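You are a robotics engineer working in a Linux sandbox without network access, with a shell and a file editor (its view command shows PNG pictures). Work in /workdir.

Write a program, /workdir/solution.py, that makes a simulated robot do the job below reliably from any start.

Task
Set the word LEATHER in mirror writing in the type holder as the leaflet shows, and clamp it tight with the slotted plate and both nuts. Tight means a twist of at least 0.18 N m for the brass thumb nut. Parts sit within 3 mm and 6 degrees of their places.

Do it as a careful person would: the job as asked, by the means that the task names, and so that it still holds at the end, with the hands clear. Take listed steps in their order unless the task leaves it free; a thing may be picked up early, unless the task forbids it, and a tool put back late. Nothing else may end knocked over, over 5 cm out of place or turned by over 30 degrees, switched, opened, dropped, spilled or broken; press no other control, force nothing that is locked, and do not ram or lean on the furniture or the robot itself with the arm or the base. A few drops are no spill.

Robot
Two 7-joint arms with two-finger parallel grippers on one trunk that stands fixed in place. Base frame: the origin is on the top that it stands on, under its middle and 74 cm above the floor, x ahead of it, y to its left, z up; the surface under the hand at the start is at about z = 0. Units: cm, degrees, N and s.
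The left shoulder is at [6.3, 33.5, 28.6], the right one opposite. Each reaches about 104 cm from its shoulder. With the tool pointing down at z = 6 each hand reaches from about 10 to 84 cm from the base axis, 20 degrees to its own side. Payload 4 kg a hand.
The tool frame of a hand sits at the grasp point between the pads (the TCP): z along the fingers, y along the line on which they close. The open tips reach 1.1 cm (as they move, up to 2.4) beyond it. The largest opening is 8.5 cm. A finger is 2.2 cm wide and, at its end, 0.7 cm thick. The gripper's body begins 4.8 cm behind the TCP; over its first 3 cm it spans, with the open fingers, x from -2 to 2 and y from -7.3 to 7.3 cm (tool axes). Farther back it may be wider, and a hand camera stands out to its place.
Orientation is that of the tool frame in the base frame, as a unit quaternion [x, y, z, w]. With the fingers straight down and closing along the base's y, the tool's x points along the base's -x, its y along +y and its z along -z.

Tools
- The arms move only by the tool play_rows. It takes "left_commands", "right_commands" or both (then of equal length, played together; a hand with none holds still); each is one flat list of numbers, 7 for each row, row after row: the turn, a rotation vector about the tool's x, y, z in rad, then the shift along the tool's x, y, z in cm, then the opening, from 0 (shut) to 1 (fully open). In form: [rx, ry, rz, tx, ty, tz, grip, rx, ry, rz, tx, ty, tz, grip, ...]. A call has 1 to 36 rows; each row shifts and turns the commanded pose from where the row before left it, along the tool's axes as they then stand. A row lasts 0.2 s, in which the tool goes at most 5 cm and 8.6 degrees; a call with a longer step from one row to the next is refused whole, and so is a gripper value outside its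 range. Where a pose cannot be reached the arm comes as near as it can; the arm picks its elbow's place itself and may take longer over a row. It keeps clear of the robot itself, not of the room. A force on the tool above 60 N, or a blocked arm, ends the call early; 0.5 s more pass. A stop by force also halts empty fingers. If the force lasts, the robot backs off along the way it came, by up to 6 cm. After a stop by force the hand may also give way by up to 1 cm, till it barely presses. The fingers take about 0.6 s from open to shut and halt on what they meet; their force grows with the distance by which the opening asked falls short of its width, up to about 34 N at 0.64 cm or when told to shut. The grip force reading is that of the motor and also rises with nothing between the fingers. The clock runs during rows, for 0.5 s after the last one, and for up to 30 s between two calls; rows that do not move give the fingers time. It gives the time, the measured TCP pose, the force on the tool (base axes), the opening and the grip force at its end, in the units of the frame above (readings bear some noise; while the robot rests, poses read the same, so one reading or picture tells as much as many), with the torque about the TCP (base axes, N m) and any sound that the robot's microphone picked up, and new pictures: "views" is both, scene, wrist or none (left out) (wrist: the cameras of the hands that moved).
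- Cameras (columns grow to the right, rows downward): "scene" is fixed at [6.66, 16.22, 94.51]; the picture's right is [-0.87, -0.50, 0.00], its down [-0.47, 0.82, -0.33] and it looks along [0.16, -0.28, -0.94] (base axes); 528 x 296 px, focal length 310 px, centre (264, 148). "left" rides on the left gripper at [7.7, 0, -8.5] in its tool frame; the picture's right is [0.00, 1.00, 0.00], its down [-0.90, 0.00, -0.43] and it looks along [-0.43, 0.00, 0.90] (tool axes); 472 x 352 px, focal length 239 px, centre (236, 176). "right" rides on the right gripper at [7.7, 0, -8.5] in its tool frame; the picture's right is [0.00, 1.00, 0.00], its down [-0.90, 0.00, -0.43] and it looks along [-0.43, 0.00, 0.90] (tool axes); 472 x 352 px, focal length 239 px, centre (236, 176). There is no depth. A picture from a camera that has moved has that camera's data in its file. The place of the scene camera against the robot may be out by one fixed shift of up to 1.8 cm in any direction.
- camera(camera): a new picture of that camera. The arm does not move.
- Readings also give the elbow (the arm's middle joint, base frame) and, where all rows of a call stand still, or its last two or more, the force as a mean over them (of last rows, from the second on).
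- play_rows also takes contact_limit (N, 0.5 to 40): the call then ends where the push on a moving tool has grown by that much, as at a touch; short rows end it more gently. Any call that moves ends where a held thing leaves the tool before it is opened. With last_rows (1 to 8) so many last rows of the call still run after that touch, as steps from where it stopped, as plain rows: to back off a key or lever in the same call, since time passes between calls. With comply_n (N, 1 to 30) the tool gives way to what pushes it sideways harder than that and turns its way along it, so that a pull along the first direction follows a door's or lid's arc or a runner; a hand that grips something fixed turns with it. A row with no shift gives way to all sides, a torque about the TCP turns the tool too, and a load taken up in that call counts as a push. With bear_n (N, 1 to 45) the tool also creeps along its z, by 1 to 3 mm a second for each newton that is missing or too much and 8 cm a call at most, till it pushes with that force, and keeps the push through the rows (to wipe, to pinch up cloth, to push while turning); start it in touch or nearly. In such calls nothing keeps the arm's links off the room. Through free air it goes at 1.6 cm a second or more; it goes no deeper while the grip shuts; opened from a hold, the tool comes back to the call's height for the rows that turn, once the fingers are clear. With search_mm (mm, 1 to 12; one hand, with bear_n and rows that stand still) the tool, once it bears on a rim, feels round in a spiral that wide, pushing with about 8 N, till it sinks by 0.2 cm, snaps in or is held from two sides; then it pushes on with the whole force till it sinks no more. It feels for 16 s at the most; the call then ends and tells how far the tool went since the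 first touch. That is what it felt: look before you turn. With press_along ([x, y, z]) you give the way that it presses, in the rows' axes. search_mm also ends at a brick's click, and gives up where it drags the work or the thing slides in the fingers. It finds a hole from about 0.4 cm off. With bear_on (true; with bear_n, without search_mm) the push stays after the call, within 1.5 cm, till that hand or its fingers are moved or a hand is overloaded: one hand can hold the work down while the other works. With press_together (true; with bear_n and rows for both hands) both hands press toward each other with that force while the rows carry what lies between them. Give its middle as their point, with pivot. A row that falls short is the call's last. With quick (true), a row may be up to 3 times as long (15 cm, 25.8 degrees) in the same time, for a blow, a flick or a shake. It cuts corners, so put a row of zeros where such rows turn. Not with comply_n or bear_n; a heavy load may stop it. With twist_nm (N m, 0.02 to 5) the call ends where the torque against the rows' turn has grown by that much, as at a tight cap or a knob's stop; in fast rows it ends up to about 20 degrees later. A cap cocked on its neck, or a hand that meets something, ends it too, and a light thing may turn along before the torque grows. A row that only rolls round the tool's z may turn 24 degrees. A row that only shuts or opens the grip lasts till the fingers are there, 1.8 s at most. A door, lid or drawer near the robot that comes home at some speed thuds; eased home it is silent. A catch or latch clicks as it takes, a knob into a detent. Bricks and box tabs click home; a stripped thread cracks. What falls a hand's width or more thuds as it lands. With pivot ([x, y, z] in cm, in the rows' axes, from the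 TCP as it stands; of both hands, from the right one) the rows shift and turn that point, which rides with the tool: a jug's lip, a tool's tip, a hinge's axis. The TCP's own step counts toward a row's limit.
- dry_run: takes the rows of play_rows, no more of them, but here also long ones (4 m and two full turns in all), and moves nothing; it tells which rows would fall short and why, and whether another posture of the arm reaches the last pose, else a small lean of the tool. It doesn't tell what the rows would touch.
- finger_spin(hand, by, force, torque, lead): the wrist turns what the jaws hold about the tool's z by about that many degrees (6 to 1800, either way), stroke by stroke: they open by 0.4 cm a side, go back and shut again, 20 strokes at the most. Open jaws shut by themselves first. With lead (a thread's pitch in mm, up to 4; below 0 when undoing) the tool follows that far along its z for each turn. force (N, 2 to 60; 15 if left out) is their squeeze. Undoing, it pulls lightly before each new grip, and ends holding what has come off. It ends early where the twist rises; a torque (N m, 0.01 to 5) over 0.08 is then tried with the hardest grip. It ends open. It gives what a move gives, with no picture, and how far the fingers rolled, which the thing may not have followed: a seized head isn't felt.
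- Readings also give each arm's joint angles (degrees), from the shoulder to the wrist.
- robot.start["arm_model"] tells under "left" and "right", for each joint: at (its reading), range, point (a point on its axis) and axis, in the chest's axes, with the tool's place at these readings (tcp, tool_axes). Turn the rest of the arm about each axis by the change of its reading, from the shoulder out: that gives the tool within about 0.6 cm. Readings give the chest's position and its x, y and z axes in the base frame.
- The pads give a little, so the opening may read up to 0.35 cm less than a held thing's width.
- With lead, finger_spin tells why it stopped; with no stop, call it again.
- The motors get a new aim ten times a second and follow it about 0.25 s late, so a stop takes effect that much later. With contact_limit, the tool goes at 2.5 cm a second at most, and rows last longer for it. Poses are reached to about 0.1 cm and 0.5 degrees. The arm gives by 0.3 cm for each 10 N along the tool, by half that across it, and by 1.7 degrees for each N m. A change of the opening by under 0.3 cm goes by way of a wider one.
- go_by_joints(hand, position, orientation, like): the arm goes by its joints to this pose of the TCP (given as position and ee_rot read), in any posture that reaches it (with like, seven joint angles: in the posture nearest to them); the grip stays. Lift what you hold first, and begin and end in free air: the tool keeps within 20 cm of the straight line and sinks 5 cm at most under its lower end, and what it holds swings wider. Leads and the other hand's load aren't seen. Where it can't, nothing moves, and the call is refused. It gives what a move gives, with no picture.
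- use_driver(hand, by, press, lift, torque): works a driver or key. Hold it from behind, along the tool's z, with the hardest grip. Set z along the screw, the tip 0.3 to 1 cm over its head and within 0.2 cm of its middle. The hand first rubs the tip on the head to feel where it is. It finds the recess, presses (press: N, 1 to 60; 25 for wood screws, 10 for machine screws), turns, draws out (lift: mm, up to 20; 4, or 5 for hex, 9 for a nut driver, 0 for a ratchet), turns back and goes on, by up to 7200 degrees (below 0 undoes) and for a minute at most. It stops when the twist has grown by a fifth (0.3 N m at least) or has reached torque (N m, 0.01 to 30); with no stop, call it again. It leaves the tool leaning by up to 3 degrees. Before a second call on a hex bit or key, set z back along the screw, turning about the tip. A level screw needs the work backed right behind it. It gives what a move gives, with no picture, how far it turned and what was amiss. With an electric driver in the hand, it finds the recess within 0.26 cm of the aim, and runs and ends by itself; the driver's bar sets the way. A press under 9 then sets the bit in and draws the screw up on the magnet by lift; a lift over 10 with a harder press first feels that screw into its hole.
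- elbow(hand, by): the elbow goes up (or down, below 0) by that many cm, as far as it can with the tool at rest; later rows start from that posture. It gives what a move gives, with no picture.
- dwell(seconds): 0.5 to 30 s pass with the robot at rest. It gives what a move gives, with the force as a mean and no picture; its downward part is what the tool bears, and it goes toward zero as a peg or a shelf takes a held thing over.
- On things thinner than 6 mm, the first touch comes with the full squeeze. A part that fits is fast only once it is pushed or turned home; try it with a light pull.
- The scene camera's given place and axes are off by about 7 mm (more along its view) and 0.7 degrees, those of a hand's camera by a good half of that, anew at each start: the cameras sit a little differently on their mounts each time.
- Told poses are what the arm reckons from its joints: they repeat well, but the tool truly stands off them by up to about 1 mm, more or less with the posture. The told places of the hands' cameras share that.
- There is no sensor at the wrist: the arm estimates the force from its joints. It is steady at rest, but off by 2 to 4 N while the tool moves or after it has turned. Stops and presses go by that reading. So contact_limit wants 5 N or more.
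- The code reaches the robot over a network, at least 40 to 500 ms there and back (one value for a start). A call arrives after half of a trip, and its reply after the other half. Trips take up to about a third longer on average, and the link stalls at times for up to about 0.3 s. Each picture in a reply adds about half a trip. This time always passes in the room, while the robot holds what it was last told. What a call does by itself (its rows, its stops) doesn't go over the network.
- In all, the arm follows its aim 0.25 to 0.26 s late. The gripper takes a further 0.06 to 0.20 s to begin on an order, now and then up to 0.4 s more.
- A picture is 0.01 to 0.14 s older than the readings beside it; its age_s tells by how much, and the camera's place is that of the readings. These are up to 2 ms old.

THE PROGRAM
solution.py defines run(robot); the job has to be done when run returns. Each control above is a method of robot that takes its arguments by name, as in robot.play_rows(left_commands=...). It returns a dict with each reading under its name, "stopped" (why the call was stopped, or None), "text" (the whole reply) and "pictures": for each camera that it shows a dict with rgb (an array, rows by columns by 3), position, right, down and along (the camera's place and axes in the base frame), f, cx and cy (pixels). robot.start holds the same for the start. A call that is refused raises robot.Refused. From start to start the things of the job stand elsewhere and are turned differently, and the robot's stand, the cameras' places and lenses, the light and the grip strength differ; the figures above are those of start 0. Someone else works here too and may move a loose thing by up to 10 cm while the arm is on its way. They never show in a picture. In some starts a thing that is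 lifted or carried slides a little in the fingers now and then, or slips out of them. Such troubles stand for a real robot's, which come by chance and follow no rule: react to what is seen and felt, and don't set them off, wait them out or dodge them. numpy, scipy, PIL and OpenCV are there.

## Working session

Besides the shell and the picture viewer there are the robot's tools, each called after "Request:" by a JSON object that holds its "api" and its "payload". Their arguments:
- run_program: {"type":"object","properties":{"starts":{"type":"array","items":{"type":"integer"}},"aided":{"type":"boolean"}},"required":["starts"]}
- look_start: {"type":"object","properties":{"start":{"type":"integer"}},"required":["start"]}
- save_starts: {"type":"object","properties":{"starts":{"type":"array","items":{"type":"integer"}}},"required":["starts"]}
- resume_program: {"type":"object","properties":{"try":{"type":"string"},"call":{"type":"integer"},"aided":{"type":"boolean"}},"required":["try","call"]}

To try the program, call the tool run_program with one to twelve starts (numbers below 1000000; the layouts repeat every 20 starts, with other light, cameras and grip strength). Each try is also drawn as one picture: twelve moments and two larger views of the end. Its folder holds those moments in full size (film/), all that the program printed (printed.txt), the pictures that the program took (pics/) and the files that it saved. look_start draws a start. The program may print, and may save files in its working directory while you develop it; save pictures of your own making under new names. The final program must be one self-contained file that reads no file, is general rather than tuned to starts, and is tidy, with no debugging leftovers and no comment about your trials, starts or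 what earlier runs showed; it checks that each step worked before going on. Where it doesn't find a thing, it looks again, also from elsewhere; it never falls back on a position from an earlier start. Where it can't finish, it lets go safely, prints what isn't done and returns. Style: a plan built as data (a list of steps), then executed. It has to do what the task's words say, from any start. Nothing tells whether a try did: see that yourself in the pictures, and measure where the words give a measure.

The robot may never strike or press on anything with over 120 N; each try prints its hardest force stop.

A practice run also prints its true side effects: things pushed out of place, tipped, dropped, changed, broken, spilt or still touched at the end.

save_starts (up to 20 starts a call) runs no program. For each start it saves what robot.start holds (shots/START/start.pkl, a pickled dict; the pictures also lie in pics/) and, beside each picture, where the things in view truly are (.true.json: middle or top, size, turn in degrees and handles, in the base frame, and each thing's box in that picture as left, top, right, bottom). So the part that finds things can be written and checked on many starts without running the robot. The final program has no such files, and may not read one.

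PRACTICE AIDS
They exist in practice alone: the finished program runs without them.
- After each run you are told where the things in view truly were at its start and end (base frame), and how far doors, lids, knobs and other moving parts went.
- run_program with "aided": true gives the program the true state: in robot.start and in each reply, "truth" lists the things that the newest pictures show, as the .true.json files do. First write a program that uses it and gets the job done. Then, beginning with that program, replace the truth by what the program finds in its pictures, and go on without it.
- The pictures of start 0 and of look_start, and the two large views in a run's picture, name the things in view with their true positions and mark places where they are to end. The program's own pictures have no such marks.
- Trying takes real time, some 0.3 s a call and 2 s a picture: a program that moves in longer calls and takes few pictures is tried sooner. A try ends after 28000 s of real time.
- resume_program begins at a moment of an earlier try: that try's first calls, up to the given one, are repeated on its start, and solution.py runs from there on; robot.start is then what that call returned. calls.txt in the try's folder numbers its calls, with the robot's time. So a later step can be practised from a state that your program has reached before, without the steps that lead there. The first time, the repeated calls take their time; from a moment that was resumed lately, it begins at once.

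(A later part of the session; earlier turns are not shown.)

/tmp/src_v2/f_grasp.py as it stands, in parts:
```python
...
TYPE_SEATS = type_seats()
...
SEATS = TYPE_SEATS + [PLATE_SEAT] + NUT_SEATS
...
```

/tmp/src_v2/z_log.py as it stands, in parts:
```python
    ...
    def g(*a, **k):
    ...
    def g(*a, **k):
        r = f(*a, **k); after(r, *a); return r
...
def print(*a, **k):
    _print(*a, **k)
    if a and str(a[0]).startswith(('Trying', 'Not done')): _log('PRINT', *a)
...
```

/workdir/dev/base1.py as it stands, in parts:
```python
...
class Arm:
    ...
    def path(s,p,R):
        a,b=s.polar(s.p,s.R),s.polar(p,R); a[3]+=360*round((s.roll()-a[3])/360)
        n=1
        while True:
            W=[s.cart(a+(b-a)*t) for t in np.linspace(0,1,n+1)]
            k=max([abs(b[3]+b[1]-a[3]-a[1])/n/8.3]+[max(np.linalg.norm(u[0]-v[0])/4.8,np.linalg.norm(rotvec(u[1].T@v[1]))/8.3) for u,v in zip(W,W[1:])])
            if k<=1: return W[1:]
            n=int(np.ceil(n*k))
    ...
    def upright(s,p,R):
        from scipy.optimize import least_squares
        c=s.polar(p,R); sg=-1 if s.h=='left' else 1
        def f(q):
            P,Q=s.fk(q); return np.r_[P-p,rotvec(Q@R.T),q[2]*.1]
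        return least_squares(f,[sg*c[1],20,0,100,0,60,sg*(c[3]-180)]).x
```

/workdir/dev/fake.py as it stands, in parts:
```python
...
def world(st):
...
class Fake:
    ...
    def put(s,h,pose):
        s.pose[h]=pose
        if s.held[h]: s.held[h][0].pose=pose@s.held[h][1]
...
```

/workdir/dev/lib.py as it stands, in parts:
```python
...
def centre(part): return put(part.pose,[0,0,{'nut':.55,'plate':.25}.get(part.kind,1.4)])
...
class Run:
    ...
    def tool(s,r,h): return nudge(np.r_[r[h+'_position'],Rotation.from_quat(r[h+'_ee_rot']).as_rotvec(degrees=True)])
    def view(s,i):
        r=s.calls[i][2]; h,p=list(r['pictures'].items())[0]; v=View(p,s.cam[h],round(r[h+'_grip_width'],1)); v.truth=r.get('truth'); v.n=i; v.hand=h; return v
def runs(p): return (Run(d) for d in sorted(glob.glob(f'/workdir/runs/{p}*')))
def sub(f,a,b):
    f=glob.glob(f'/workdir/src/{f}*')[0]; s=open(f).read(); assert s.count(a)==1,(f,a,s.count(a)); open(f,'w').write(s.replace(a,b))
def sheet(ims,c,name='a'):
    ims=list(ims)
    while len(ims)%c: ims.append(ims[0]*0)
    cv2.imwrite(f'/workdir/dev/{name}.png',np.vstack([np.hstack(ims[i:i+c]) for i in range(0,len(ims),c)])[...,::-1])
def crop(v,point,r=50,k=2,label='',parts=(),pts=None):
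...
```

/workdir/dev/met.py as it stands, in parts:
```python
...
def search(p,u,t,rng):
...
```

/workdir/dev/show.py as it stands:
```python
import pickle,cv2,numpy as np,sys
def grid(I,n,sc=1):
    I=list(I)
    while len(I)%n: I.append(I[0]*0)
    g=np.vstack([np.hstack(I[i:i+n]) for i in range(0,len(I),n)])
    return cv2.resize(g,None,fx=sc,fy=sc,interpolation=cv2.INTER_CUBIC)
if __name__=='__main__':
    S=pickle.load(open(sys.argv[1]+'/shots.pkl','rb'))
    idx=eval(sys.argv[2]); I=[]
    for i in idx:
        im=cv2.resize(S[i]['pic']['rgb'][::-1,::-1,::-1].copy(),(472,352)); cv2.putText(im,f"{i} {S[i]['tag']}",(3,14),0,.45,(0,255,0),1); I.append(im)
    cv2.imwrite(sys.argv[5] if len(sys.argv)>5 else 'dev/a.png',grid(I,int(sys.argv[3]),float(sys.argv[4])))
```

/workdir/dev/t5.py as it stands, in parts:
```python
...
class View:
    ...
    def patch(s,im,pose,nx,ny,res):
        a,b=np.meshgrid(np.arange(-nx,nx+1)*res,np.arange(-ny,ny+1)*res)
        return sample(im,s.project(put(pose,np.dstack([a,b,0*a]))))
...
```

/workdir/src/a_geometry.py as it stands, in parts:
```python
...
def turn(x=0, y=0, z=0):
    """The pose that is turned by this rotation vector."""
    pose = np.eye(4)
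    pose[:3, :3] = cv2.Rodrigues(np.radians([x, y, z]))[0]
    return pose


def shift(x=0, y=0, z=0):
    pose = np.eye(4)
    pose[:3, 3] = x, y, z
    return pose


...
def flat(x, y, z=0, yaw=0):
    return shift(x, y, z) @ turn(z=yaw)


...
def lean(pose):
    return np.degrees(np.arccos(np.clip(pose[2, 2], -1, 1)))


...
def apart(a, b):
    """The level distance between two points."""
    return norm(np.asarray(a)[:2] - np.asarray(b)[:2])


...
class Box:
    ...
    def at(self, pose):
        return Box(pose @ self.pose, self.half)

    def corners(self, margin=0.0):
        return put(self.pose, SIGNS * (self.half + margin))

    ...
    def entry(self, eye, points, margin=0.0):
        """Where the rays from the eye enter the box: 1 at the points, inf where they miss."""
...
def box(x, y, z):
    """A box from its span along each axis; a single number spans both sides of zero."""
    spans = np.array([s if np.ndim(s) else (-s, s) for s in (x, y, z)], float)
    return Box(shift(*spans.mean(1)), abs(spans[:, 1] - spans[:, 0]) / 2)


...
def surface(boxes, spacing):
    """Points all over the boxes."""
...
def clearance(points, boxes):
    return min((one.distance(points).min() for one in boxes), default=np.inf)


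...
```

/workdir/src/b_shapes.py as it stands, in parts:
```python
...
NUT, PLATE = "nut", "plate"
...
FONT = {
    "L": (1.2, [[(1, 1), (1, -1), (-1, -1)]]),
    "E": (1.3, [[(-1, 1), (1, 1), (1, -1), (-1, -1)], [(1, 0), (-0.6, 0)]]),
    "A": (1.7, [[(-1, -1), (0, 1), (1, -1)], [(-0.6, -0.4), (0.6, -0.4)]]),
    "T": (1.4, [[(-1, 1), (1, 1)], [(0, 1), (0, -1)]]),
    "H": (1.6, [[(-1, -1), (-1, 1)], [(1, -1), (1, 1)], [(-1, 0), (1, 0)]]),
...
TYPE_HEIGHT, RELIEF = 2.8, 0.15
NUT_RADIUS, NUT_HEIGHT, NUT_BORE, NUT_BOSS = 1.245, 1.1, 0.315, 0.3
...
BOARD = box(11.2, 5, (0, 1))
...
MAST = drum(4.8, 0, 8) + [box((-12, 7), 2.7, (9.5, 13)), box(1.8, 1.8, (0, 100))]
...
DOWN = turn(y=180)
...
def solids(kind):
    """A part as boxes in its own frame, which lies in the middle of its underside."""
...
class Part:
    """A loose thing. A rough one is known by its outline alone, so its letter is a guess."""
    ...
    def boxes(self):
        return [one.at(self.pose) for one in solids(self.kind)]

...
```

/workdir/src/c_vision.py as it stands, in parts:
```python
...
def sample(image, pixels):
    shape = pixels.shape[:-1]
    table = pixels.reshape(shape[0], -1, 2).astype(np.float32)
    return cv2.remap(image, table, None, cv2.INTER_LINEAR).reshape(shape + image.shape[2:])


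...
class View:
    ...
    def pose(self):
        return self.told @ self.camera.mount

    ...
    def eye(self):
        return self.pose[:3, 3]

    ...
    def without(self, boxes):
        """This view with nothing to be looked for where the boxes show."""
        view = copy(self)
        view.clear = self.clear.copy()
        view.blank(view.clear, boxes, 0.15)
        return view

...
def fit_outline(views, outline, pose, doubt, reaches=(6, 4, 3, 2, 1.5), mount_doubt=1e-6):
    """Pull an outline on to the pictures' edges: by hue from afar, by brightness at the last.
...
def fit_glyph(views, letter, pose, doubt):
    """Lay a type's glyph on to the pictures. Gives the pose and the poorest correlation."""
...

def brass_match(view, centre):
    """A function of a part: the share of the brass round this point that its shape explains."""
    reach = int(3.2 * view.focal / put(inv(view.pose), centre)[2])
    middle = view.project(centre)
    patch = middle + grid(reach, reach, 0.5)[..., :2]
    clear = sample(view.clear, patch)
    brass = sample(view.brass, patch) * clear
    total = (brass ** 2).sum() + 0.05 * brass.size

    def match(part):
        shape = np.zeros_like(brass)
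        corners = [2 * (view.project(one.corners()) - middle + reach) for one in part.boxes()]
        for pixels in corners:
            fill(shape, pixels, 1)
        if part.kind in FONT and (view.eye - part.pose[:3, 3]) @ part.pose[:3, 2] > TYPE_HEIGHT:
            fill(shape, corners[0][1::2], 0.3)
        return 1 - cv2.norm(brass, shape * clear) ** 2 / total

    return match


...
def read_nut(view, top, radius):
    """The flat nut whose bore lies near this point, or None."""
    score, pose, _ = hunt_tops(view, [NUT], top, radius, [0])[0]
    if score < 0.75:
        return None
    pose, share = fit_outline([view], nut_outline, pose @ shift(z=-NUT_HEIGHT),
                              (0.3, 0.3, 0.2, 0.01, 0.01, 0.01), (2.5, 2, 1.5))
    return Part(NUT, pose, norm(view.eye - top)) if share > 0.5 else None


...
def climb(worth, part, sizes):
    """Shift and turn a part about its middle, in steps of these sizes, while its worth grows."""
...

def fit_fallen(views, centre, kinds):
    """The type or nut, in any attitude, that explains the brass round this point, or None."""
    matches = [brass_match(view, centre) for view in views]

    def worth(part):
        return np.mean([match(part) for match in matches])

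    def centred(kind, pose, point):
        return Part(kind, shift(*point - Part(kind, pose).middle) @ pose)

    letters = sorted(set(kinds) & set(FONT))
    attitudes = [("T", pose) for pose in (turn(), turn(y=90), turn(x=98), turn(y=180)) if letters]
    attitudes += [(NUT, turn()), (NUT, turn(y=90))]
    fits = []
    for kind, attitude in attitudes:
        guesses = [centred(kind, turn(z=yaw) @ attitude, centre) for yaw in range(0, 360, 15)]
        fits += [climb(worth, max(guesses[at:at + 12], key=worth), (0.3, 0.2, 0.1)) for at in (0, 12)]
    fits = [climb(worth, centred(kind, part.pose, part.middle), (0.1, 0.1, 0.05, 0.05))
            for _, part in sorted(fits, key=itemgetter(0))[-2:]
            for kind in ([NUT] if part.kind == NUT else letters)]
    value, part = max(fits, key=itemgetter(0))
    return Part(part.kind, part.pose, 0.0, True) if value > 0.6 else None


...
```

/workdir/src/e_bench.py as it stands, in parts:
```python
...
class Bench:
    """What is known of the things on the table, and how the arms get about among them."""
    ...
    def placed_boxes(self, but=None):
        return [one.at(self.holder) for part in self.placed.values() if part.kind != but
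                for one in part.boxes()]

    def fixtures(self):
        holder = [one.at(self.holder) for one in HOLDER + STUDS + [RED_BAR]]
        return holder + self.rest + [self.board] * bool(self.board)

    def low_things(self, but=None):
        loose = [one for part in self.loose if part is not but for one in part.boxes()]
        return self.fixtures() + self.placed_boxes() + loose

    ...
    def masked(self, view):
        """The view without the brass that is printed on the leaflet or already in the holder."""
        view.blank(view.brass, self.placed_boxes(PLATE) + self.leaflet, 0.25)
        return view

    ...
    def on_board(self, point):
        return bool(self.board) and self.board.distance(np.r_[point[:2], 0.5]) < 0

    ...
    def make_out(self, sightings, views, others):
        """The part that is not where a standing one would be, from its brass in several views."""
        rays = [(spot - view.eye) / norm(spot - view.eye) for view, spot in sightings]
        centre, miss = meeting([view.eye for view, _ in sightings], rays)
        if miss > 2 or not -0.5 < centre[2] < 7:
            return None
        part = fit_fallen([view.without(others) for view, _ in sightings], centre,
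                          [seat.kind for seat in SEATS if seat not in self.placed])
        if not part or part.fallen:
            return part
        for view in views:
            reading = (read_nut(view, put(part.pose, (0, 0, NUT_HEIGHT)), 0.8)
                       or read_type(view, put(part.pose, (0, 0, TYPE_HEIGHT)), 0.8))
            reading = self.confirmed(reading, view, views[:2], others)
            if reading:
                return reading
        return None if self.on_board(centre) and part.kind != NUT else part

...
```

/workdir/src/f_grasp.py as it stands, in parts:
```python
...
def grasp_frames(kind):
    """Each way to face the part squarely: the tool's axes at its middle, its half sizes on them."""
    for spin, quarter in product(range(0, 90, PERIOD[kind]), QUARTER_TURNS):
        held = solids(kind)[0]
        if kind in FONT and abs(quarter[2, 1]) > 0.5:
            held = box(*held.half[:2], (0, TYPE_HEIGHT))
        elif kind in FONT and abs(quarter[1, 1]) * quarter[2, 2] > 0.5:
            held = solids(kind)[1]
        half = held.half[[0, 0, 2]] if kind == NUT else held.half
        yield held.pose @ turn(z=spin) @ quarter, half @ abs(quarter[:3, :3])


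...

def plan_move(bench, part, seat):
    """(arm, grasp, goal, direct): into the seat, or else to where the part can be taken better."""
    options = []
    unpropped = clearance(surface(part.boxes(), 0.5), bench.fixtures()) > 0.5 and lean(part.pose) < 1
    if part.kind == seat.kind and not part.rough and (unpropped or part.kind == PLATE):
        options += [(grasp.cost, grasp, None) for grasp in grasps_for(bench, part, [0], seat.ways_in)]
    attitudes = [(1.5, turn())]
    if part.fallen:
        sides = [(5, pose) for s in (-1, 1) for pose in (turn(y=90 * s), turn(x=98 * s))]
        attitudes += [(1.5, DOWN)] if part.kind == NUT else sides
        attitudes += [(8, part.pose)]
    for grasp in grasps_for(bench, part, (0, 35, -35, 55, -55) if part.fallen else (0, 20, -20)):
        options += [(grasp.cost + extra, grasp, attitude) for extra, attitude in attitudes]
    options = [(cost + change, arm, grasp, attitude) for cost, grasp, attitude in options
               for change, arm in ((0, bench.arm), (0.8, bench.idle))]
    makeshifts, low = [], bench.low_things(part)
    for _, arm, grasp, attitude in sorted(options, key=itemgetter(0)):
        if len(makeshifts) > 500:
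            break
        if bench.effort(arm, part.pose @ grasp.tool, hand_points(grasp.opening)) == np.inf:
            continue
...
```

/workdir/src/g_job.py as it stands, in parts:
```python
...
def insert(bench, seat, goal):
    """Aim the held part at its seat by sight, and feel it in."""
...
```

```bash
cd /workdir/dev; cat > t21.py <<'E'
from lib import *
r=Run('015_start137'); ims=[]
for ids,c in(((285,287,289,291,293,295),(24.2,5.5,1.1)),((361,363,365,367,369,371),(24.3,4.5,1.2))):
    V=[r.view(i) for i in ids]; p=fit_fallen(V,np.array(c),['R'])
    print([t for t in V[0].truth if apart(t['centre'],c)<1])
    ims+=[crop(v,c,40,3,v.n,[p]) for v in V]
    for v in V: v.rgb=np.dstack([v.brass*255]*3)
    ims+=[crop(v,c,40,3,v.n) for v in V]
sheet(ims,6)
E
python t21.py | cut -c1-300
```

```text
[{'name': 'letter r type', 'centre': [24.1, 5.7, 0.8], 'size': [1.5, 2.4, 2.8], 'yaw': -136.0, 'tilt': 90, 'foot_top_z': [0.0, 1.5]}]
[{'name': 'letter r type', 'centre': [24.0, 4.7, 0.8], 'size': [1.5, 2.4, 2.8], 'yaw': 162.0, 'tilt': 90, 'foot_top_z': [0.0, 1.5]}]
```

View /workdir/dev/a.png

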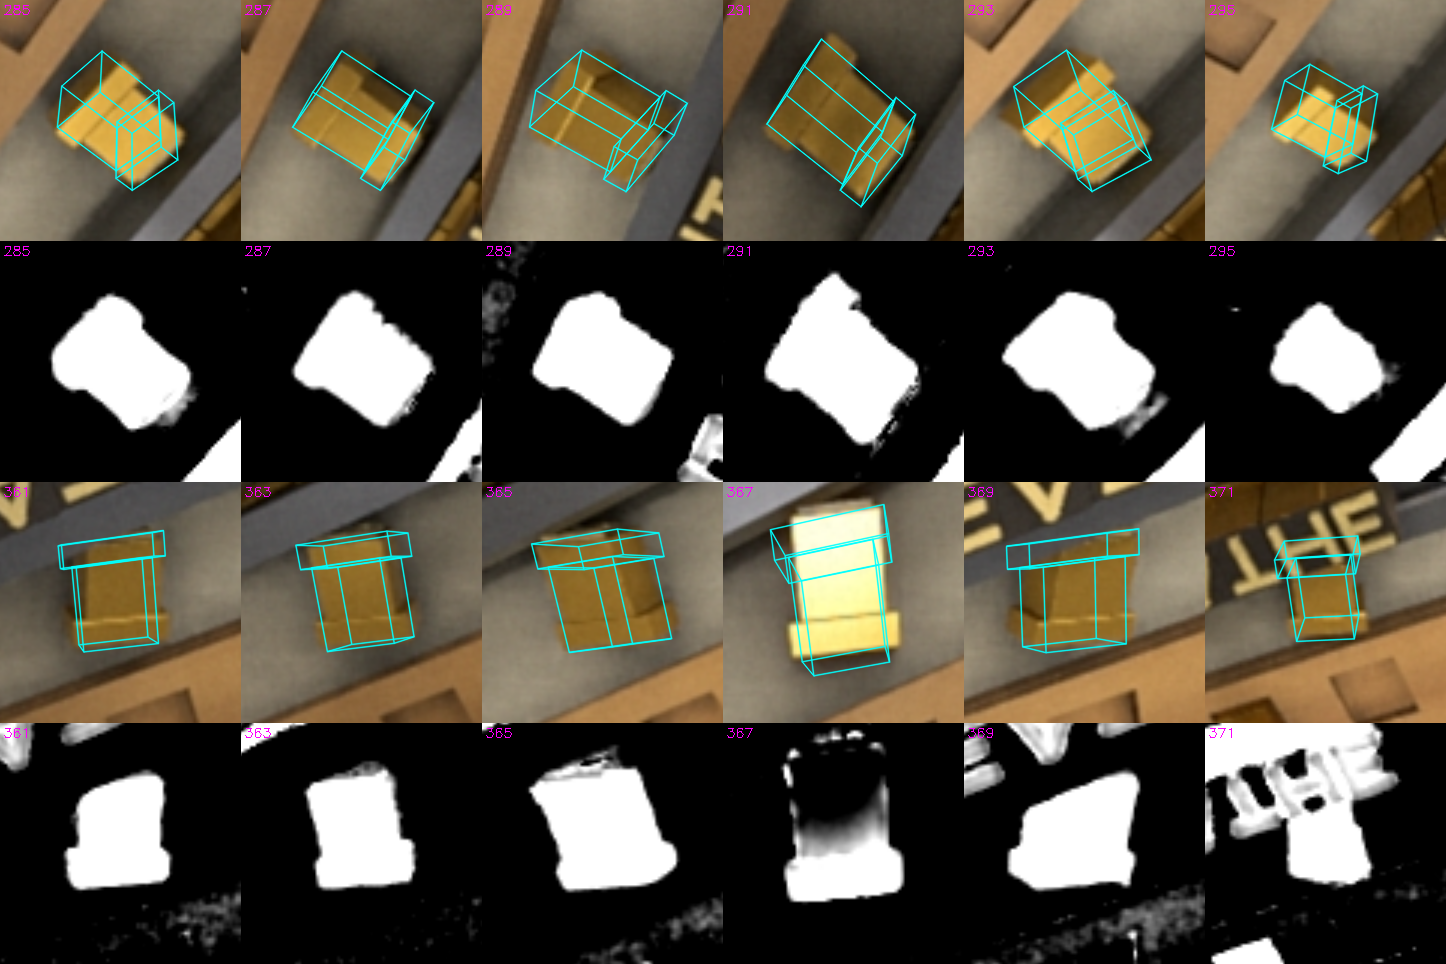

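```bash
cd /workdir/dev; cat > /tmp/ed4.py <<'E'
import sys; sys.path.insert(0,'/workdir/dev')
from lib import *
sub('c_','''def brass_match(view, centre):
    """A function of a part: the share of the brass round this point that its shape explains."""
''','''def brass_match(view, centre, fixtures=()):
    """A function of a part: the share of the brass round this point that its shape explains.

    What glares, or is hidden by one of the fixtures, counts neither way.
    """
''')
sub('c_','''    clear = sample(view.clear, patch)
''','''    clear = sample(view.clear, patch) * (sample(view.rgb, patch)[..., 0] < 250)
    rays = view.rays(patch.reshape(-1, 2))
    level = view.eye + rays * (centre[2] + 0.3 - view.eye[2]) / np.minimum(rays[:, 2:], -0.01)
    for one in fixtures:
        clear *= (one.entry(view.eye, level) > 1).reshape(clear.shape)
''')
sub('c_','''def fit_fallen(views, centre, kinds):''','''def fit_fallen(views, centre, kinds, fixtures):''')
sub('c_','''    matches = [brass_match(view, centre) for view in views]

    def worth(part):
        return np.mean([match(part) for match in matches])
''','''    matches = [brass_match(view, centre, fixtures) for view in views]

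    def worth(part):
        sunk = max(-0.1 - part.corners()[:, 2].min(), 0)
        return np.mean([match(part) for match in matches]) - 0.1 * sunk
''')
sub('e_','''                          [seat.kind for seat in SEATS if seat not in self.placed])''','''                          [seat.kind for seat in SEATS if seat not in self.placed], self.fixtures())''')
sub('f_','''        held = solids(kind)[0]
        if kind in FONT and abs(quarter[2, 1]) > 0.5:
            held = box(*held.half[:2], (0, TYPE_HEIGHT))
        elif kind in FONT and abs(quarter[1, 1]) * quarter[2, 2] > 0.5:
            held = solids(kind)[1]
        half = held.half[[0, 0, 2]] if kind == NUT else held.half
        yield held.pose @ turn(z=spin) @ quarter, half @ abs(quarter[:3, :3])
''','''        pieces = solids(kind)[:1]
        if kind == NUT:
            pieces = [box(NUT_RADIUS, NUT_RADIUS, (0, NUT_HEIGHT))]
        elif kind in FONT and abs(quarter[2, 1]) > 0.5:
            pieces = [box(*pieces[0].half[:2], (0, TYPE_HEIGHT))]
        elif kind in FONT and abs(quarter[1, 1]) > 0.5 and quarter[2, 2] > -0.5:
            pieces = solids(kind)
        for held in pieces:
            yield held.pose @ turn(z=spin) @ quarter, held.half @ abs(quarter[:3, :3])
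''')
sub('f_','''    attitudes = [(1.5, turn())]
    if part.fallen:
        sides = [(5, pose) for s in (-1, 1) for pose in (turn(y=90 * s), turn(x=98 * s))]
        attitudes += [(1.5, DOWN)] if part.kind == NUT else sides
        attitudes += [(8, part.pose)]
''','')
sub('f_','for extra, attitude in attitudes]','for extra, attitude in attitudes(part, grasp)]')
sub('f_','''def plan_move(''','''def attitudes(part, grasp):
    """(cost, attitude) to leave the part in: upright, or else on its way to that.

    A nut may be left leaning, so that it settles flat.
    """
    if part.kind == NUT:
        steps = [(cost, grasp.tool @ turn(y=s * angle) @ inv(grasp.tool))
                 for cost, angle in ((2, 25), (2.5, 45), (5, 90)) for s in (-1, 1)]
    else:
        steps = [(5, pose) for s in (-1, 1) for pose in (turn(y=90 * s), turn(x=98 * s))]
    return [(1.5, turn())] + (steps + [(8, part.pose)] if part.fallen else [])


def plan_move(''')
E
python /tmp/ed4.py
cat > fallen.py <<'E'
from lib import *
import re
class R0:
    class Refused(Exception): pass
    def __init__(s,st): s.start=st
def bench_at(r,n,hand):
    b=Bench(R0(r.start)); 
    if hand=='right': b.arm,b.idle=b.idle,b.arm
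    b.holder=r.holder[hand]; b.arm.reply=r.calls[n-1][2]
    for l in r.log:
        if not l.strip() or not l.split()[0].isdigit() or int(l.split()[0])>n: continue
        m=re.search(r'find_board .*-> Box<(\S+) (\S+) \S+ y(\S+?)[ >]',l)
        if m: b.board=BOARD.at(flat(float(m[1]),float(m[2]),0,float(m[3])))
        m=re.search(r'in_seat +Seat\((\S+) (\S+)\).*-> \S+<',l)
        if m:
            s=min((s for s in SEATS if s.kind==m[1]),key=lambda s:abs(s.x-float(m[2]))); b.placed[s]=Part(s.kind,s.pose())
    b.overviews=[r.view(i) for i,c in enumerate(r.calls[:24]) if not isinstance(c[2],str) and c[2]['pictures']]
    return b
if __name__=='__main__':
  ims=[]
  for r in runs(sys.argv[1]):
    for l in r.log:
        m=re.search(r'(\d+) +fit_fallen \[(.*?)\] (\[.*?\]) \[(.*?)\]',l)
        if not m or (r.name=='128' and int(m[1])>460): continue
        V=[r.view(int(x[1:])) for x in m[2].split()]; c=np.array(eval(m[3])); b=bench_at(r,int(m[1]),V[0].hand)
        V=[b.masked(v).without(b.placed_boxes(PLATE)) for v in V]; t0=time.time()
        p=fit_fallen(V,c,m[4].split(),b.fixtures()); t1=time.time()
        try: a,g,goal,d=plan_move(b,p,next(s for s in SEATS if s not in b.placed)); pl=(a.hand,round(lean(p.pose@g.tool@DOWN)),g.width,round(g.cost,1),'->',round(lean(goal)),round(lean(goal@g.tool@DOWN)))
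        except Trouble as e: pl=e
        t=min(V[0].truth,key=lambda t:apart(t['centre'],c)) if V[0].truth else dict(centre=c,tilt=0)
        print(r.name,m[1],p.kind,centre(p)-t['centre'],round(lean(p.pose)),t['tilt'],round(t1-t0,1),pl,round(time.time()-t1,1))
        ims+=[crop(v,c,36,2.5,f'{r.name} {v.n}',[p]) for v in V[:2]]
  sheet(ims,8)
E
python fallen.py 015
```

```text
122 273 R [-0.08 -0.08 -0.01] 89 90 0.6 ('left', 4, np.float64(2.8), np.float64(0.7), '->', 90, 0) 0.7
122 298 R [-0.06 -0.01 -0.05] 89 90 0.6 ('left', 34, np.float64(1.8), np.float64(2.0), '->', 0, 55) 0.4
123 231 E [ 0.02 -0.08  0.  ] 90 90 0.5 ('left', 35, np.float64(1.8), np.float64(2.0), '->', 0, 55) 0.8
124 40 E [ 0.16 -0.02  0.  ] 90 90 0.9 ('left', 36, np.float64(1.8), np.float64(2.0), '->', 0, 55) 2.1
128 374 nut [ 0.11 -0.09  0.01] 92 90 0.5 ('left', 3, np.float64(2.5), np.float64(1.4), '->', 45, 45) 0.8
128 404 nut [ 0.01  0.01 -0.01] 88 90 0.5 ('left', 5, np.float64(2.5), np.float64(0.8), '->', 45, 45) 0.8
128 429 nut [ 0.14 -0.02  0.05] 91 90 0.4 ('left', 7, np.float64(2.5), np.float64(0.8), '->', 45, 45) 0.3
128 456 nut [ 0.04 -0.12  0.05] 90 90 0.5 ('left', 5, np.float64(2.5), np.float64(0.8), '->', 45, 45) 0.4
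129 140 E [-0.04 -0.02  0.02] 95 99 0.7 ('left', 30, np.float64(1.3), np.float64(1.4), '->', 98, 27) 1.5
129 182 T [0.1  0.   0.02] 94 99 0.8 ('left', 40, np.float64(1.4), np.float64(1.4), '->', 0, 55) 0.2
131 70 L [0.15 0.   0.08] 86 90 0.7 ('left', 31, np.float64(1.8), np.float64(2.0), '->', 0, 55) 0.8
137 296 R [ 0.05 -0.17  0.11] 92 90 0.6 ('right', 40, np.float64(1.8), np.float64(2.2), '->', 0, 55) 0.9
137 306 R [-0.1  -0.18  0.15] 89 90 0.6 ('right', 8, np.float64(2.4), np.float64(2.0), '->', 90, 0) 1.3
137 316 R [-0.05 -0.18  0.19] 89 90 0.6 ('right', 9, np.float64(2.4), np.float64(1.9), '->', 90, 0) 1.3
137 328 R [-0.06 -0.24  0.33] 98 90 0.6 ('right', 20, np.float64(1.5), np.float64(1.4), '->', 98, 8) 1.0
137 350 R [ 0.12 -0.16 -0.02] 86 90 0.6 ('right', 31, np.float64(1.8), np.float64(2.6), '->', 0, 55) 1.2
137 372 R [ 0.16 -0.19 -0.02] 87 90 0.7 ('right', 32, np.float64(1.8), np.float64(2.2), '->', 0, 55) 1.3
137 394 R [ 0.11 -0.22 -0.02] 86 90 0.7 ('right', 31, np.float64(1.8), np.float64(2.2), '->', 0, 55) 1.6
137 421 R [-0.05 -0.05 -0.01] 89 90 0.5 ('right', 34, np.float64(1.8), np.float64(2.0), '->', 0, 55) 0.2
```

View /workdir/dev/a.png

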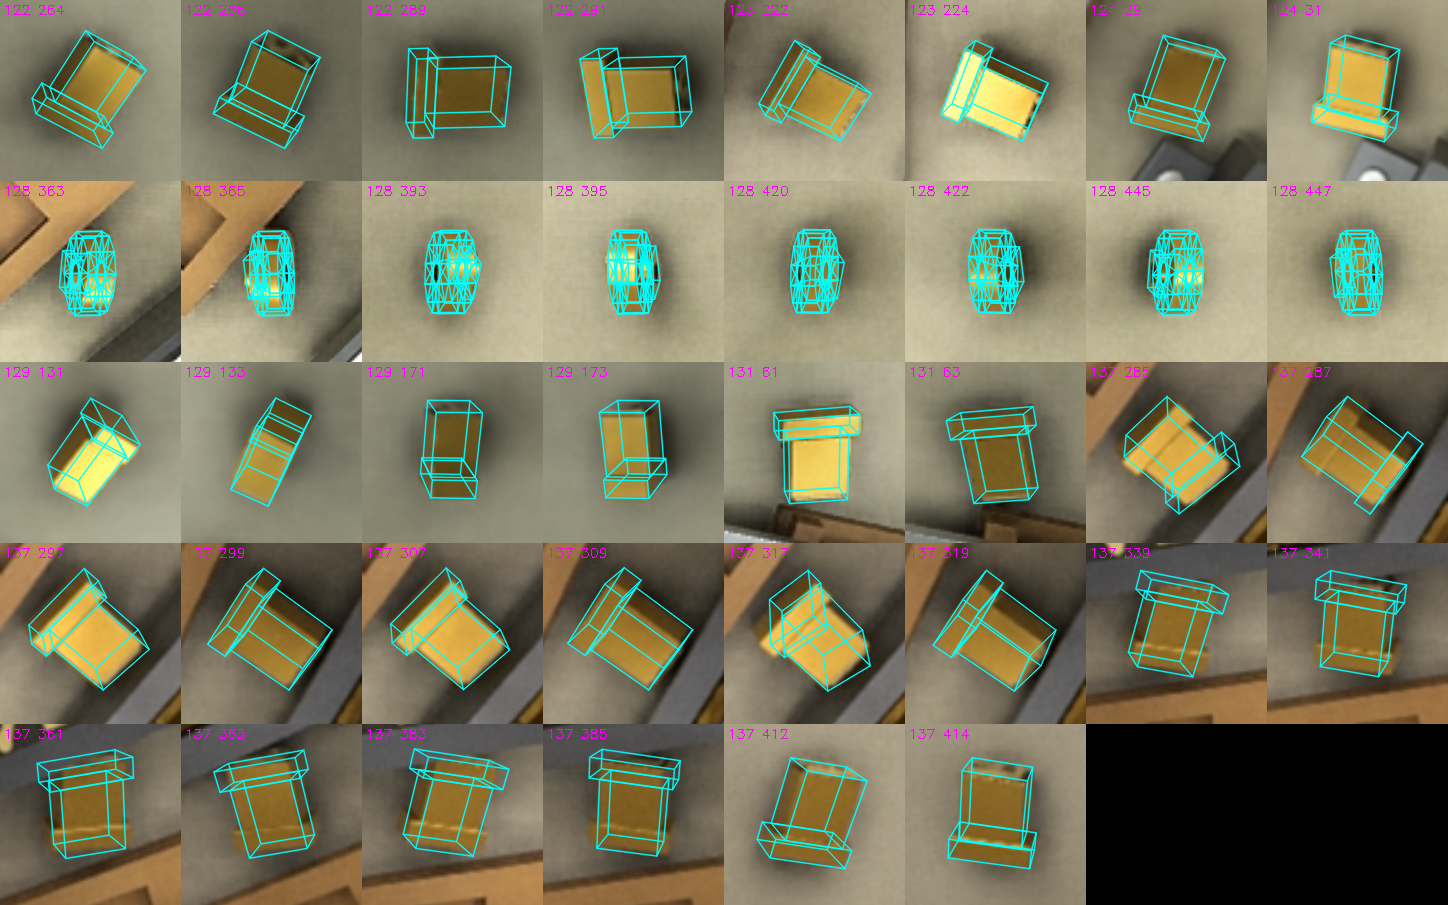

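```bash
cd /workdir/dev; cat > /tmp/ed5.py <<'E'
import sys; sys.path.insert(0,'/workdir/dev')
from lib import *
sub('c_','''        guesses = [centred(kind, turn(z=yaw) @ attitude, centre) for yaw in range(0, 360, 15)]
        fits += [climb(worth, max(guesses[at:at + 12], key=worth), (0.3, 0.2, 0.1)) for at in (0, 12)]
    fits = [climb(worth, centred(kind, part.pose, part.middle), (0.1, 0.1, 0.05, 0.05))
            for _, part in sorted(fits, key=itemgetter(0))[-2:]
''','''        guesses = [centred(kind, turn(z=yaw) @ attitude, centre) for yaw in range(0, 360, 15)]
        best = np.argmax([worth(guess) for guess in guesses])
        fits += [climb(worth, guesses[index], (0.3, 0.2, 0.1)) for index in (best, best - 12)]
    fits = [climb(worth, centred(kind, part.pose, part.middle), (0.1, 0.1, 0.05, 0.05))
            for _, part in sorted(fits, key=itemgetter(0))[-3:]
''')
sub('c_','''    pose, share = fit_outline([view], nut_outline, pose @ shift(z=-NUT_HEIGHT),
                              (0.3, 0.3, 0.2, 0.01, 0.01, 0.01), (2.5, 2, 1.5))
''','''    upright, overturned = (fit_outline([view], nut_outline, pose @ way, (0.3, 0.3, 0.2, 0.01, 0.01, 0.01),
                                       (2.5, 2, 1.5)) for way in (shift(z=-NUT_HEIGHT), DOWN))
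    pose, share = overturned if overturned[1] > max(upright[1] + 0.1, 0.75) else upright
''')
E
python /tmp/ed5.py; sed -i 's/g.width,round(g.cost,1)/float(g.width),float(round(g.cost,1))/' fallen.py; python fallen.py 015
```

```text
122 273 R [-0.08 -0.08 -0.01] 89 90 0.6 ('left', 4, 2.8, 0.7, '->', 90, 0) 0.8
122 298 R [-0.05 -0.   -0.01] 89 90 0.6 ('left', 34, 1.8, 2.0, '->', 0, 55) 0.4
123 231 E [ 0.02 -0.08  0.  ] 90 90 0.6 ('left', 35, 1.8, 2.0, '->', 0, 55) 0.8
124 40 E [ 0.16 -0.02  0.  ] 90 90 1.0 ('left', 36, 1.8, 2.0, '->', 0, 55) 2.0
128 374 nut [ 0.11 -0.09  0.01] 92 90 0.6 ('left', 3, 2.5, 1.4, '->', 45, 45) 0.9
128 404 nut [ 0.01  0.01 -0.01] 88 90 0.6 ('left', 5, 2.5, 0.8, '->', 45, 45) 0.9
128 429 nut [ 0.14 -0.02  0.05] 91 90 0.5 ('left', 7, 2.5, 0.8, '->', 45, 45) 0.3
128 456 nut [ 0.04 -0.12  0.05] 90 90 0.6 ('left', 5, 2.5, 0.8, '->', 45, 45) 0.4
129 140 E [-0.04 -0.02  0.02] 95 99 0.7 ('left', 30, 1.3, 1.4, '->', 98, 27) 1.5
129 182 T [0.1  0.   0.02] 94 99 0.9 ('left', 40, 1.4, 1.4, '->', 0, 55) 0.2
131 70 L [0.15 0.   0.08] 86 90 0.9 ('left', 31, 1.8, 2.0, '->', 0, 55) 0.9
137 296 R [-0.1  -0.13  0.09] 87 90 0.6 ('right', 7, 2.4, 2.0, '->', 90, 0) 1.3
137 306 R [-0.1  -0.13  0.1 ] 90 90 0.6 ('right', 5, 2.4, 2.0, '->', 90, 0) 1.2
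137 316 R [-0.05 -0.18  0.19] 89 90 0.6 ('right', 9, 2.4, 1.9, '->', 90, 0) 1.3
137 328 R [-0.1  -0.13  0.09] 87 90 0.6 ('right', 8, 2.4, 2.0, '->', 90, 0) 1.2
137 350 R [-0.06 -0.08 -0.01] 89 90 0.7 ('right', 37, 2.4, 3.4, '->', 90, 35) 3.2
137 372 R [-0.06 -0.16 -0.05] 90 90 0.7 ('right', 35, 2.4, 2.8, '->', 90, 35) 1.7
137 394 R [-0.06 -0.18 -0.03] 94 90 0.6 ('right', 31, 2.4, 3.6, '->', 90, 35) 1.2
137 421 R [-0.05 -0.05 -0.01] 89 90 0.6 ('right', 34, 1.8, 2.0, '->', 0, 55) 0.3
```

View /workdir/dev/a.png

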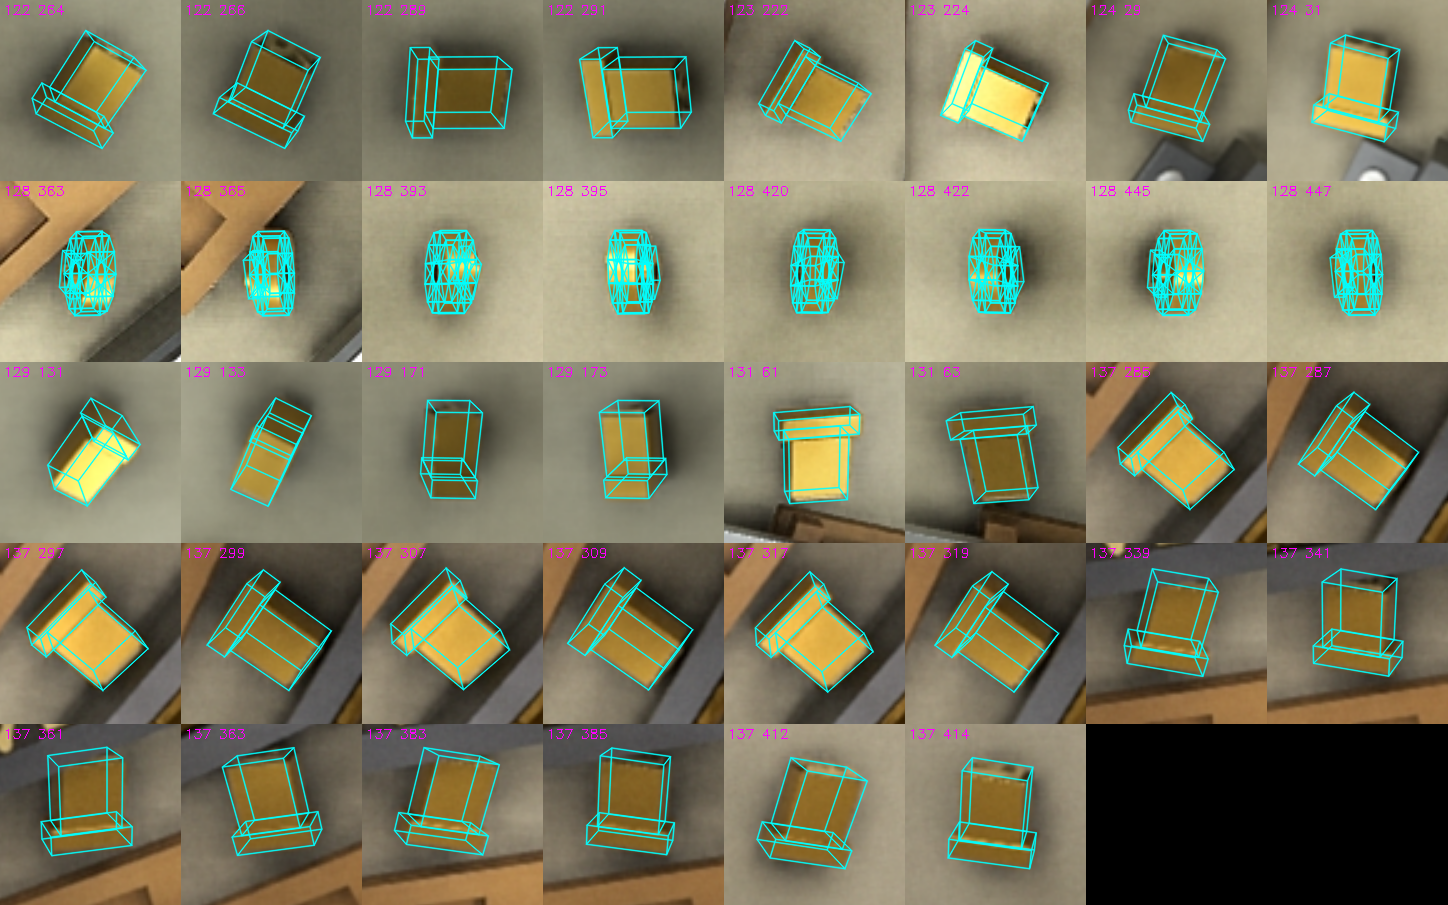

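```bash
cd /workdir/dev; cat > t22.py <<'E'
from fake import *
from fallen import bench_at
rng=np.random.default_rng(int(sys.argv[1])); tot=Counter()
for name,n in (('015_start137',296),('015_start122',273),('015_start123',231))[int(sys.argv[1])::2]:
    r=Run(name); b=bench_at(r,n,'left'); parts,H,B,L,R=world(int(r.name)); b.rest=R; b.leaflet=[L]
    b.loose=[p for p in parts if p.kind in('M','V','nut','plate')]
    low=b.low_things(); k=0
    while k<50:
        a=rng.integers(3); att=[turn(y=90),turn(x=98),turn()][a]
        q=Part('R',turn(z=rng.uniform(0,360))@att); q.pose=shift(*b.holder[:2,3]+rng.uniform((-8,-18),(18,18)),-q.corners()[:,2].min())@q.pose
        if b.on_board(q.middle): q.pose[2,3]+=1.001
        c=clearance(surface(q.boxes(),.4),low+MAST)
        if not 0<c or clearance(surface(q.boxes(),.4),[x for x in low if not(x is b.board and b.on_board(q.middle))])>.8: continue
        k+=1; q.rough=a<2; b.loose.append(q); t=time.time()
        try: arm,g,goal,d=plan_move(b,q,TYPE_SEATS[-1]); tot[a,'ok' if g.cost<2.6 else 'poor']+=1
        except Trouble: tot[a,'none']+=1; print(r.name,a,put(inv(b.holder),q.middle),q.pose[:3,2],round(c,2),round(time.time()-t,1))
        b.loose.remove(q)
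print(sorted(tot.items()))
E
python t22.py 0 > /tmp/o0 & python t22.py 1 > /tmp/o1; wait; cat /tmp/o0 /tmp/o1 | sed 's/np.int64//g'
```

```text
[(((0), 'ok'), 31), (((0), 'poor'), 4), (((1), 'ok'), 33), (((2), 'ok'), 32)]
122 0 [2.96 4.44 0.75] [-0.81 -0.59  0.  ] 0.04 1.3
[(((0), 'none'), 1), (((0), 'ok'), 11), (((0), 'poor'), 2), (((1), 'ok'), 18), (((1), 'poor'), 1), (((2), 'ok'), 17)]
```

```bash
cd /workdir/dev; grep -n "H<" ../runs/015_start132/log.txt | grep -v stock | cut -c1-170 | head -24; grep -n "truth h" ../runs/015_start132/log.txt | head -5;  grep -B8 -A6 "no clear way" ../runs/015_start138/log.txt | cut -c1-170 | head -30
```

```text
106:183  settled  [V180 V182] H<32.64 16.31 0.09 y-60.7> -> H<32.67 16.25 0.00 y-60.0> (0.1s)
107:183 examine  ?<32.37 16.32 0.00 y0.0> -> H<32.67 16.25 0.00 y-60.0> (0.3s)
135:234  settled  [V231 V233] H<32.61 16.37 0.00 y-61.4> -> H<32.62 16.31 0.00 y-55.9> (0.1s)
136:234  settled  [V231 V233] H<32.75 16.11 -0.23 y124.6> -> H<32.62 16.32 0.00 y124.2> (0.1s)
137:234 examine  H<32.61 16.37 0.00 y-61.4> -> H<32.62 16.32 0.00 y124.2> (0.4s)
138:234 plan_move  H<32.62 16.32 0.00 y124.2> Seat(H -1.31) -> [right Grasp(<-0.00 -0.35 3.57 y90.0v> w1.6 o3.2 c0.96) <35.93 18.34 0.00 y84.2> False] (0.4s)
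139:234 > pick  H<32.62 16.32 0.00 y124.2> Grasp(<-0.00 -0.35 3.57 y90.0v> w1.6 o3.2 c0.96)
143:244  settled  [V241 V243] H<32.62 16.32 0.00 y124.2> -> H<32.66 16.25 0.00 y121.0> (0.1s)
144:244  settled  [V243 V241] H<32.92 16.22 -0.39 y123.3> -> H<32.66 16.26 0.00 y121.1> (0.1s)
145:244 examine  H<32.62 16.32 0.00 y124.2> -> H<32.66 16.26 0.00 y121.1> (0.5s)
146:244 plan_move  H<32.66 16.26 0.00 y121.1> Seat(H -1.31) -> [right Grasp(<-0.00 -0.35 3.57 y90.0v> w1.6 o3.2 c1.04) <35.93 18.34 0.00 y81.1> False] (0.4s)
147:244 > pick  H<32.66 16.26 0.00 y121.1> Grasp(<-0.00 -0.35 3.57 y90.0v> w1.6 o3.2 c1.04)
151:254  settled  [V251 V253] H<32.66 16.26 0.00 y121.1> -> H<32.64 16.25 0.00 y121.9> (0.1s)
152:254  settled  [V253 V251] H<32.89 16.22 -0.33 y-55.9> -> H<32.64 16.25 0.00 y-58.2> (0.1s)
153:254 examine  H<32.66 16.26 0.00 y121.1> -> H<32.64 16.25 0.00 y-58.2> (0.5s)
154:254 plan_move  H<32.64 16.25 0.00 y-58.2> Seat(H -1.31) -> [right Grasp(<-0.00 0.35 3.57 y90.0v> w1.6 o3.2 c1.05) <35.93 18.34 0.00 y-58.2> False] (0.4s)
155:254 > pick  H<32.64 16.25 0.00 y-58.2> Grasp(<-0.00 0.35 3.57 y90.0v> w1.6 o3.2 c1.05)
159:273  settled  [V270 V272] H<35.93 18.34 0.00 y-58.2> -> H<35.78 18.22 0.00 y-57.8> (0.1s)
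160:273  settled  [V270 V272] H<35.77 18.21 -0.08 y122.2> -> H<35.77 18.22 0.00 y122.2> (0.1s)
161:273 examine  H<35.93 18.34 0.00 y-58.2> -> H<35.77 18.22 0.00 y122.2> (0.4s)
162:273 plan_move  H<35.77 18.22 0.00 y122.2> Seat(H -1.31) -> [right Grasp(<0.45 0.00 3.57 y0.0v> w1.8 o3.4 c0.85) <-1.31 0.00 1.60 y180.0> True] (0.1s)
163:273 > pick  H<35.77 18.22 0.00 y122.2> Grasp(<0.45 0.00 3.57 y0.0v> w1.8 o3.4 c0.85)
166:280 load V279 H<-0.57 -0.01 3.58 y-0.0v> at <35.79 18.26 -0.06 y122.0 t0.4> moved 0.12
170:284  load V283 H<-0.63 -0.01 3.65 y-0.0v> at <29.86 5.88 5.37 y90.0 t0.3> moved 0.09
140:237     truth h typ[32.5, 16.4, 1.6]121.0/12
148:247     truth h typ[32.5, 16.4, 1.6]121.0/12
156:257     truth h typ[32.5, 16.4, 1.6]121.0/12
164:276     truth h typ[35.9, 18.3, 1.4]122.0/0
165:279    truth h typ[35.9, 18.4, 1.4]122.0/0
251  load V250 E<0.48 -0.01 3.70 y-0.0v> at <20.27 7.64 5.45 y-90.1 t0.2> moved 0.09
251  holder [V250] <20.10 4.51 0.00 y-90.0>
262  settled  [V259 V261] E<20.10 7.28 1.60 y-90.0> -> E<20.08 7.21 1.58 y-90.3> (0.1s)
262 examine  E<20.10 7.28 1.60 y-90.0> -> E<20.08 7.21 1.58 y-90.3> (0.2s)
262  holder [V259 V261] <20.12 4.49 0.01 y-90.0>
262  settled  [V259 V261] E<20.12 7.26 1.61 y-90.0> -> E<20.08 7.21 1.58 y-90.3> (0.1s)
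262 in_seat  Seat(E -2.77) [V259 V261] -> E<-2.72 -0.04 1.57 y-0.3> (0.1s)
262 STEP set the R type t 572.00
269  TROUBLE examine the left arm has no clear way
269 PRINT Trying to set the R type: the left arm has no clear way
275  settled  [V271 V274] R<6.76 7.76 -0.24 y-37.9> -> R<6.73 7.66 0.00 y-38.2> (0.1s)
275 examine  R<6.35 7.78 -0.28 y-38.0> -> R<6.73 7.66 0.00 y-38.2> (0.7s)
275 plan_move  R<6.73 7.66 0.00 y-38.2> Seat(R -4.29) -> [right Grasp(<-0.00 0.00 3.58 y90.0v> w1.5 o3.1 c0.63) <12.11 4.51 0.00 y-18.2> False] (0.7s)
275 > pick  R<6.73 7.66 0.00 y-38.2> Grasp(<-0.00 0.00 3.58 y90.0v> w1.5 o3.1 c0.63)
278     truth r typ[6.6, 7.7, 1.4]-38.0/0
282 > set_down  <12.11 4.51 0.00 y-18.2>
```

```bash
cd /workdir/dev; cat > t23.py <<'E'
from lib import *
import re
res=[]
for r in runs('015'):
    seen=set()
    for l in r.log:
        m=re.search(r'settled +\[V(\d+) V(\d+)\] .*-> ([A-Z])<(\S+) (\S+) (\S+) y(\S+?)>',l)
        if not m or (frozenset((m[1],m[2])),m[3]) in seen: continue
        seen.add((frozenset((m[1],m[2])),m[3]))
        V=[r.view(int(m[i])) for i in(1,2)]; P=flat(*[float(m[i]) for i in(4,5,6,7)])
        p0,m0=fit_glyph(V,m[3],P,(.5,.5,.5,.01,.01,8)); p1,m1=fit_glyph(V,m[3],P,(.5,.5,.5,8,8,8))
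        res.append((lean(p1),m0,m1,r.name,m[1],m[3],P[2,3],centre(p1)))
res.sort(key=lambda x:-x[0]); print(len(res),np.percentile([x[0] for x in res],(50,90,99)))
for x in res[:14]: print(np.round(x[:3],3).tolist(),*x[3:])
E
python t23.py
```

```text
Traceback (most recent call last):
  File "/workdir/dev/t23.py", line 12, in <module>
    res.append((lean(p1),m0,m1,r.name,m[1],m[3],P[2,3],centre(p1)))
                                                       ~~~~~~^^^^
  File "/workdir/dev/lib.py", line 14, in centre
    def centre(part): return put(part.pose,[0,0,{'nut':.55,'plate':.25}.get(part.kind,1.4)])
                                 ^^^^^^^^^
AttributeError: 'numpy.ndarray' object has no attribute 'pose'
```

```bash
cd /workdir/dev; sed -i "s/centre(p1)/centre(Part('H',p1))/" t23.py; python t23.py
```

```text
356 [ 2.61  5.27 10.48]
[15.336, 0.829, 0.923] 132 180 H 0.0 [32.33 16.14  1.64]
[13.524, 0.88, 0.962] 132 251 H 0.0 [32.32 16.21  1.65]
[13.176, 0.891, 0.935] 132 231 H 0.0 [32.3  16.31  1.66]
[13.127, 0.88, 0.958] 132 241 H 0.0 [32.35 16.22  1.62]
[8.305, 0.924, 0.967] 124 468 T 1.51 [30.27 -5.67  2.93]
[8.007, 0.91, 0.941] 132 562 A 1.56 [30.2   2.81  3.02]
[7.238, 0.959, 0.975] 133 159 T 0.0 [32.62 31.24  1.45]
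[7.066, 0.962, 0.966] 133 275 L 1.59 [30.05  0.06  3.01]
[6.953, 0.947, 0.954] 126 304 L 1.63 [24.88 -5.25  3.  ]
[6.875, 0.942, 0.95] 132 562 L 1.61 [30.08 -0.15  3.02]
[6.847, 0.923, 0.946] 123 466 A 1.62 [30.23  2.68  3.07]
[6.504, 0.946, 0.964] 124 74 L 0.0 [14.17 -6.76  1.37]
[6.499, 0.968, 0.983] 137 652 T 1.56 [20.03  4.12  2.94]
[6.403, 0.945, 0.96] 126 304 T 1.58 [24.99 -0.94  3.  ]
```

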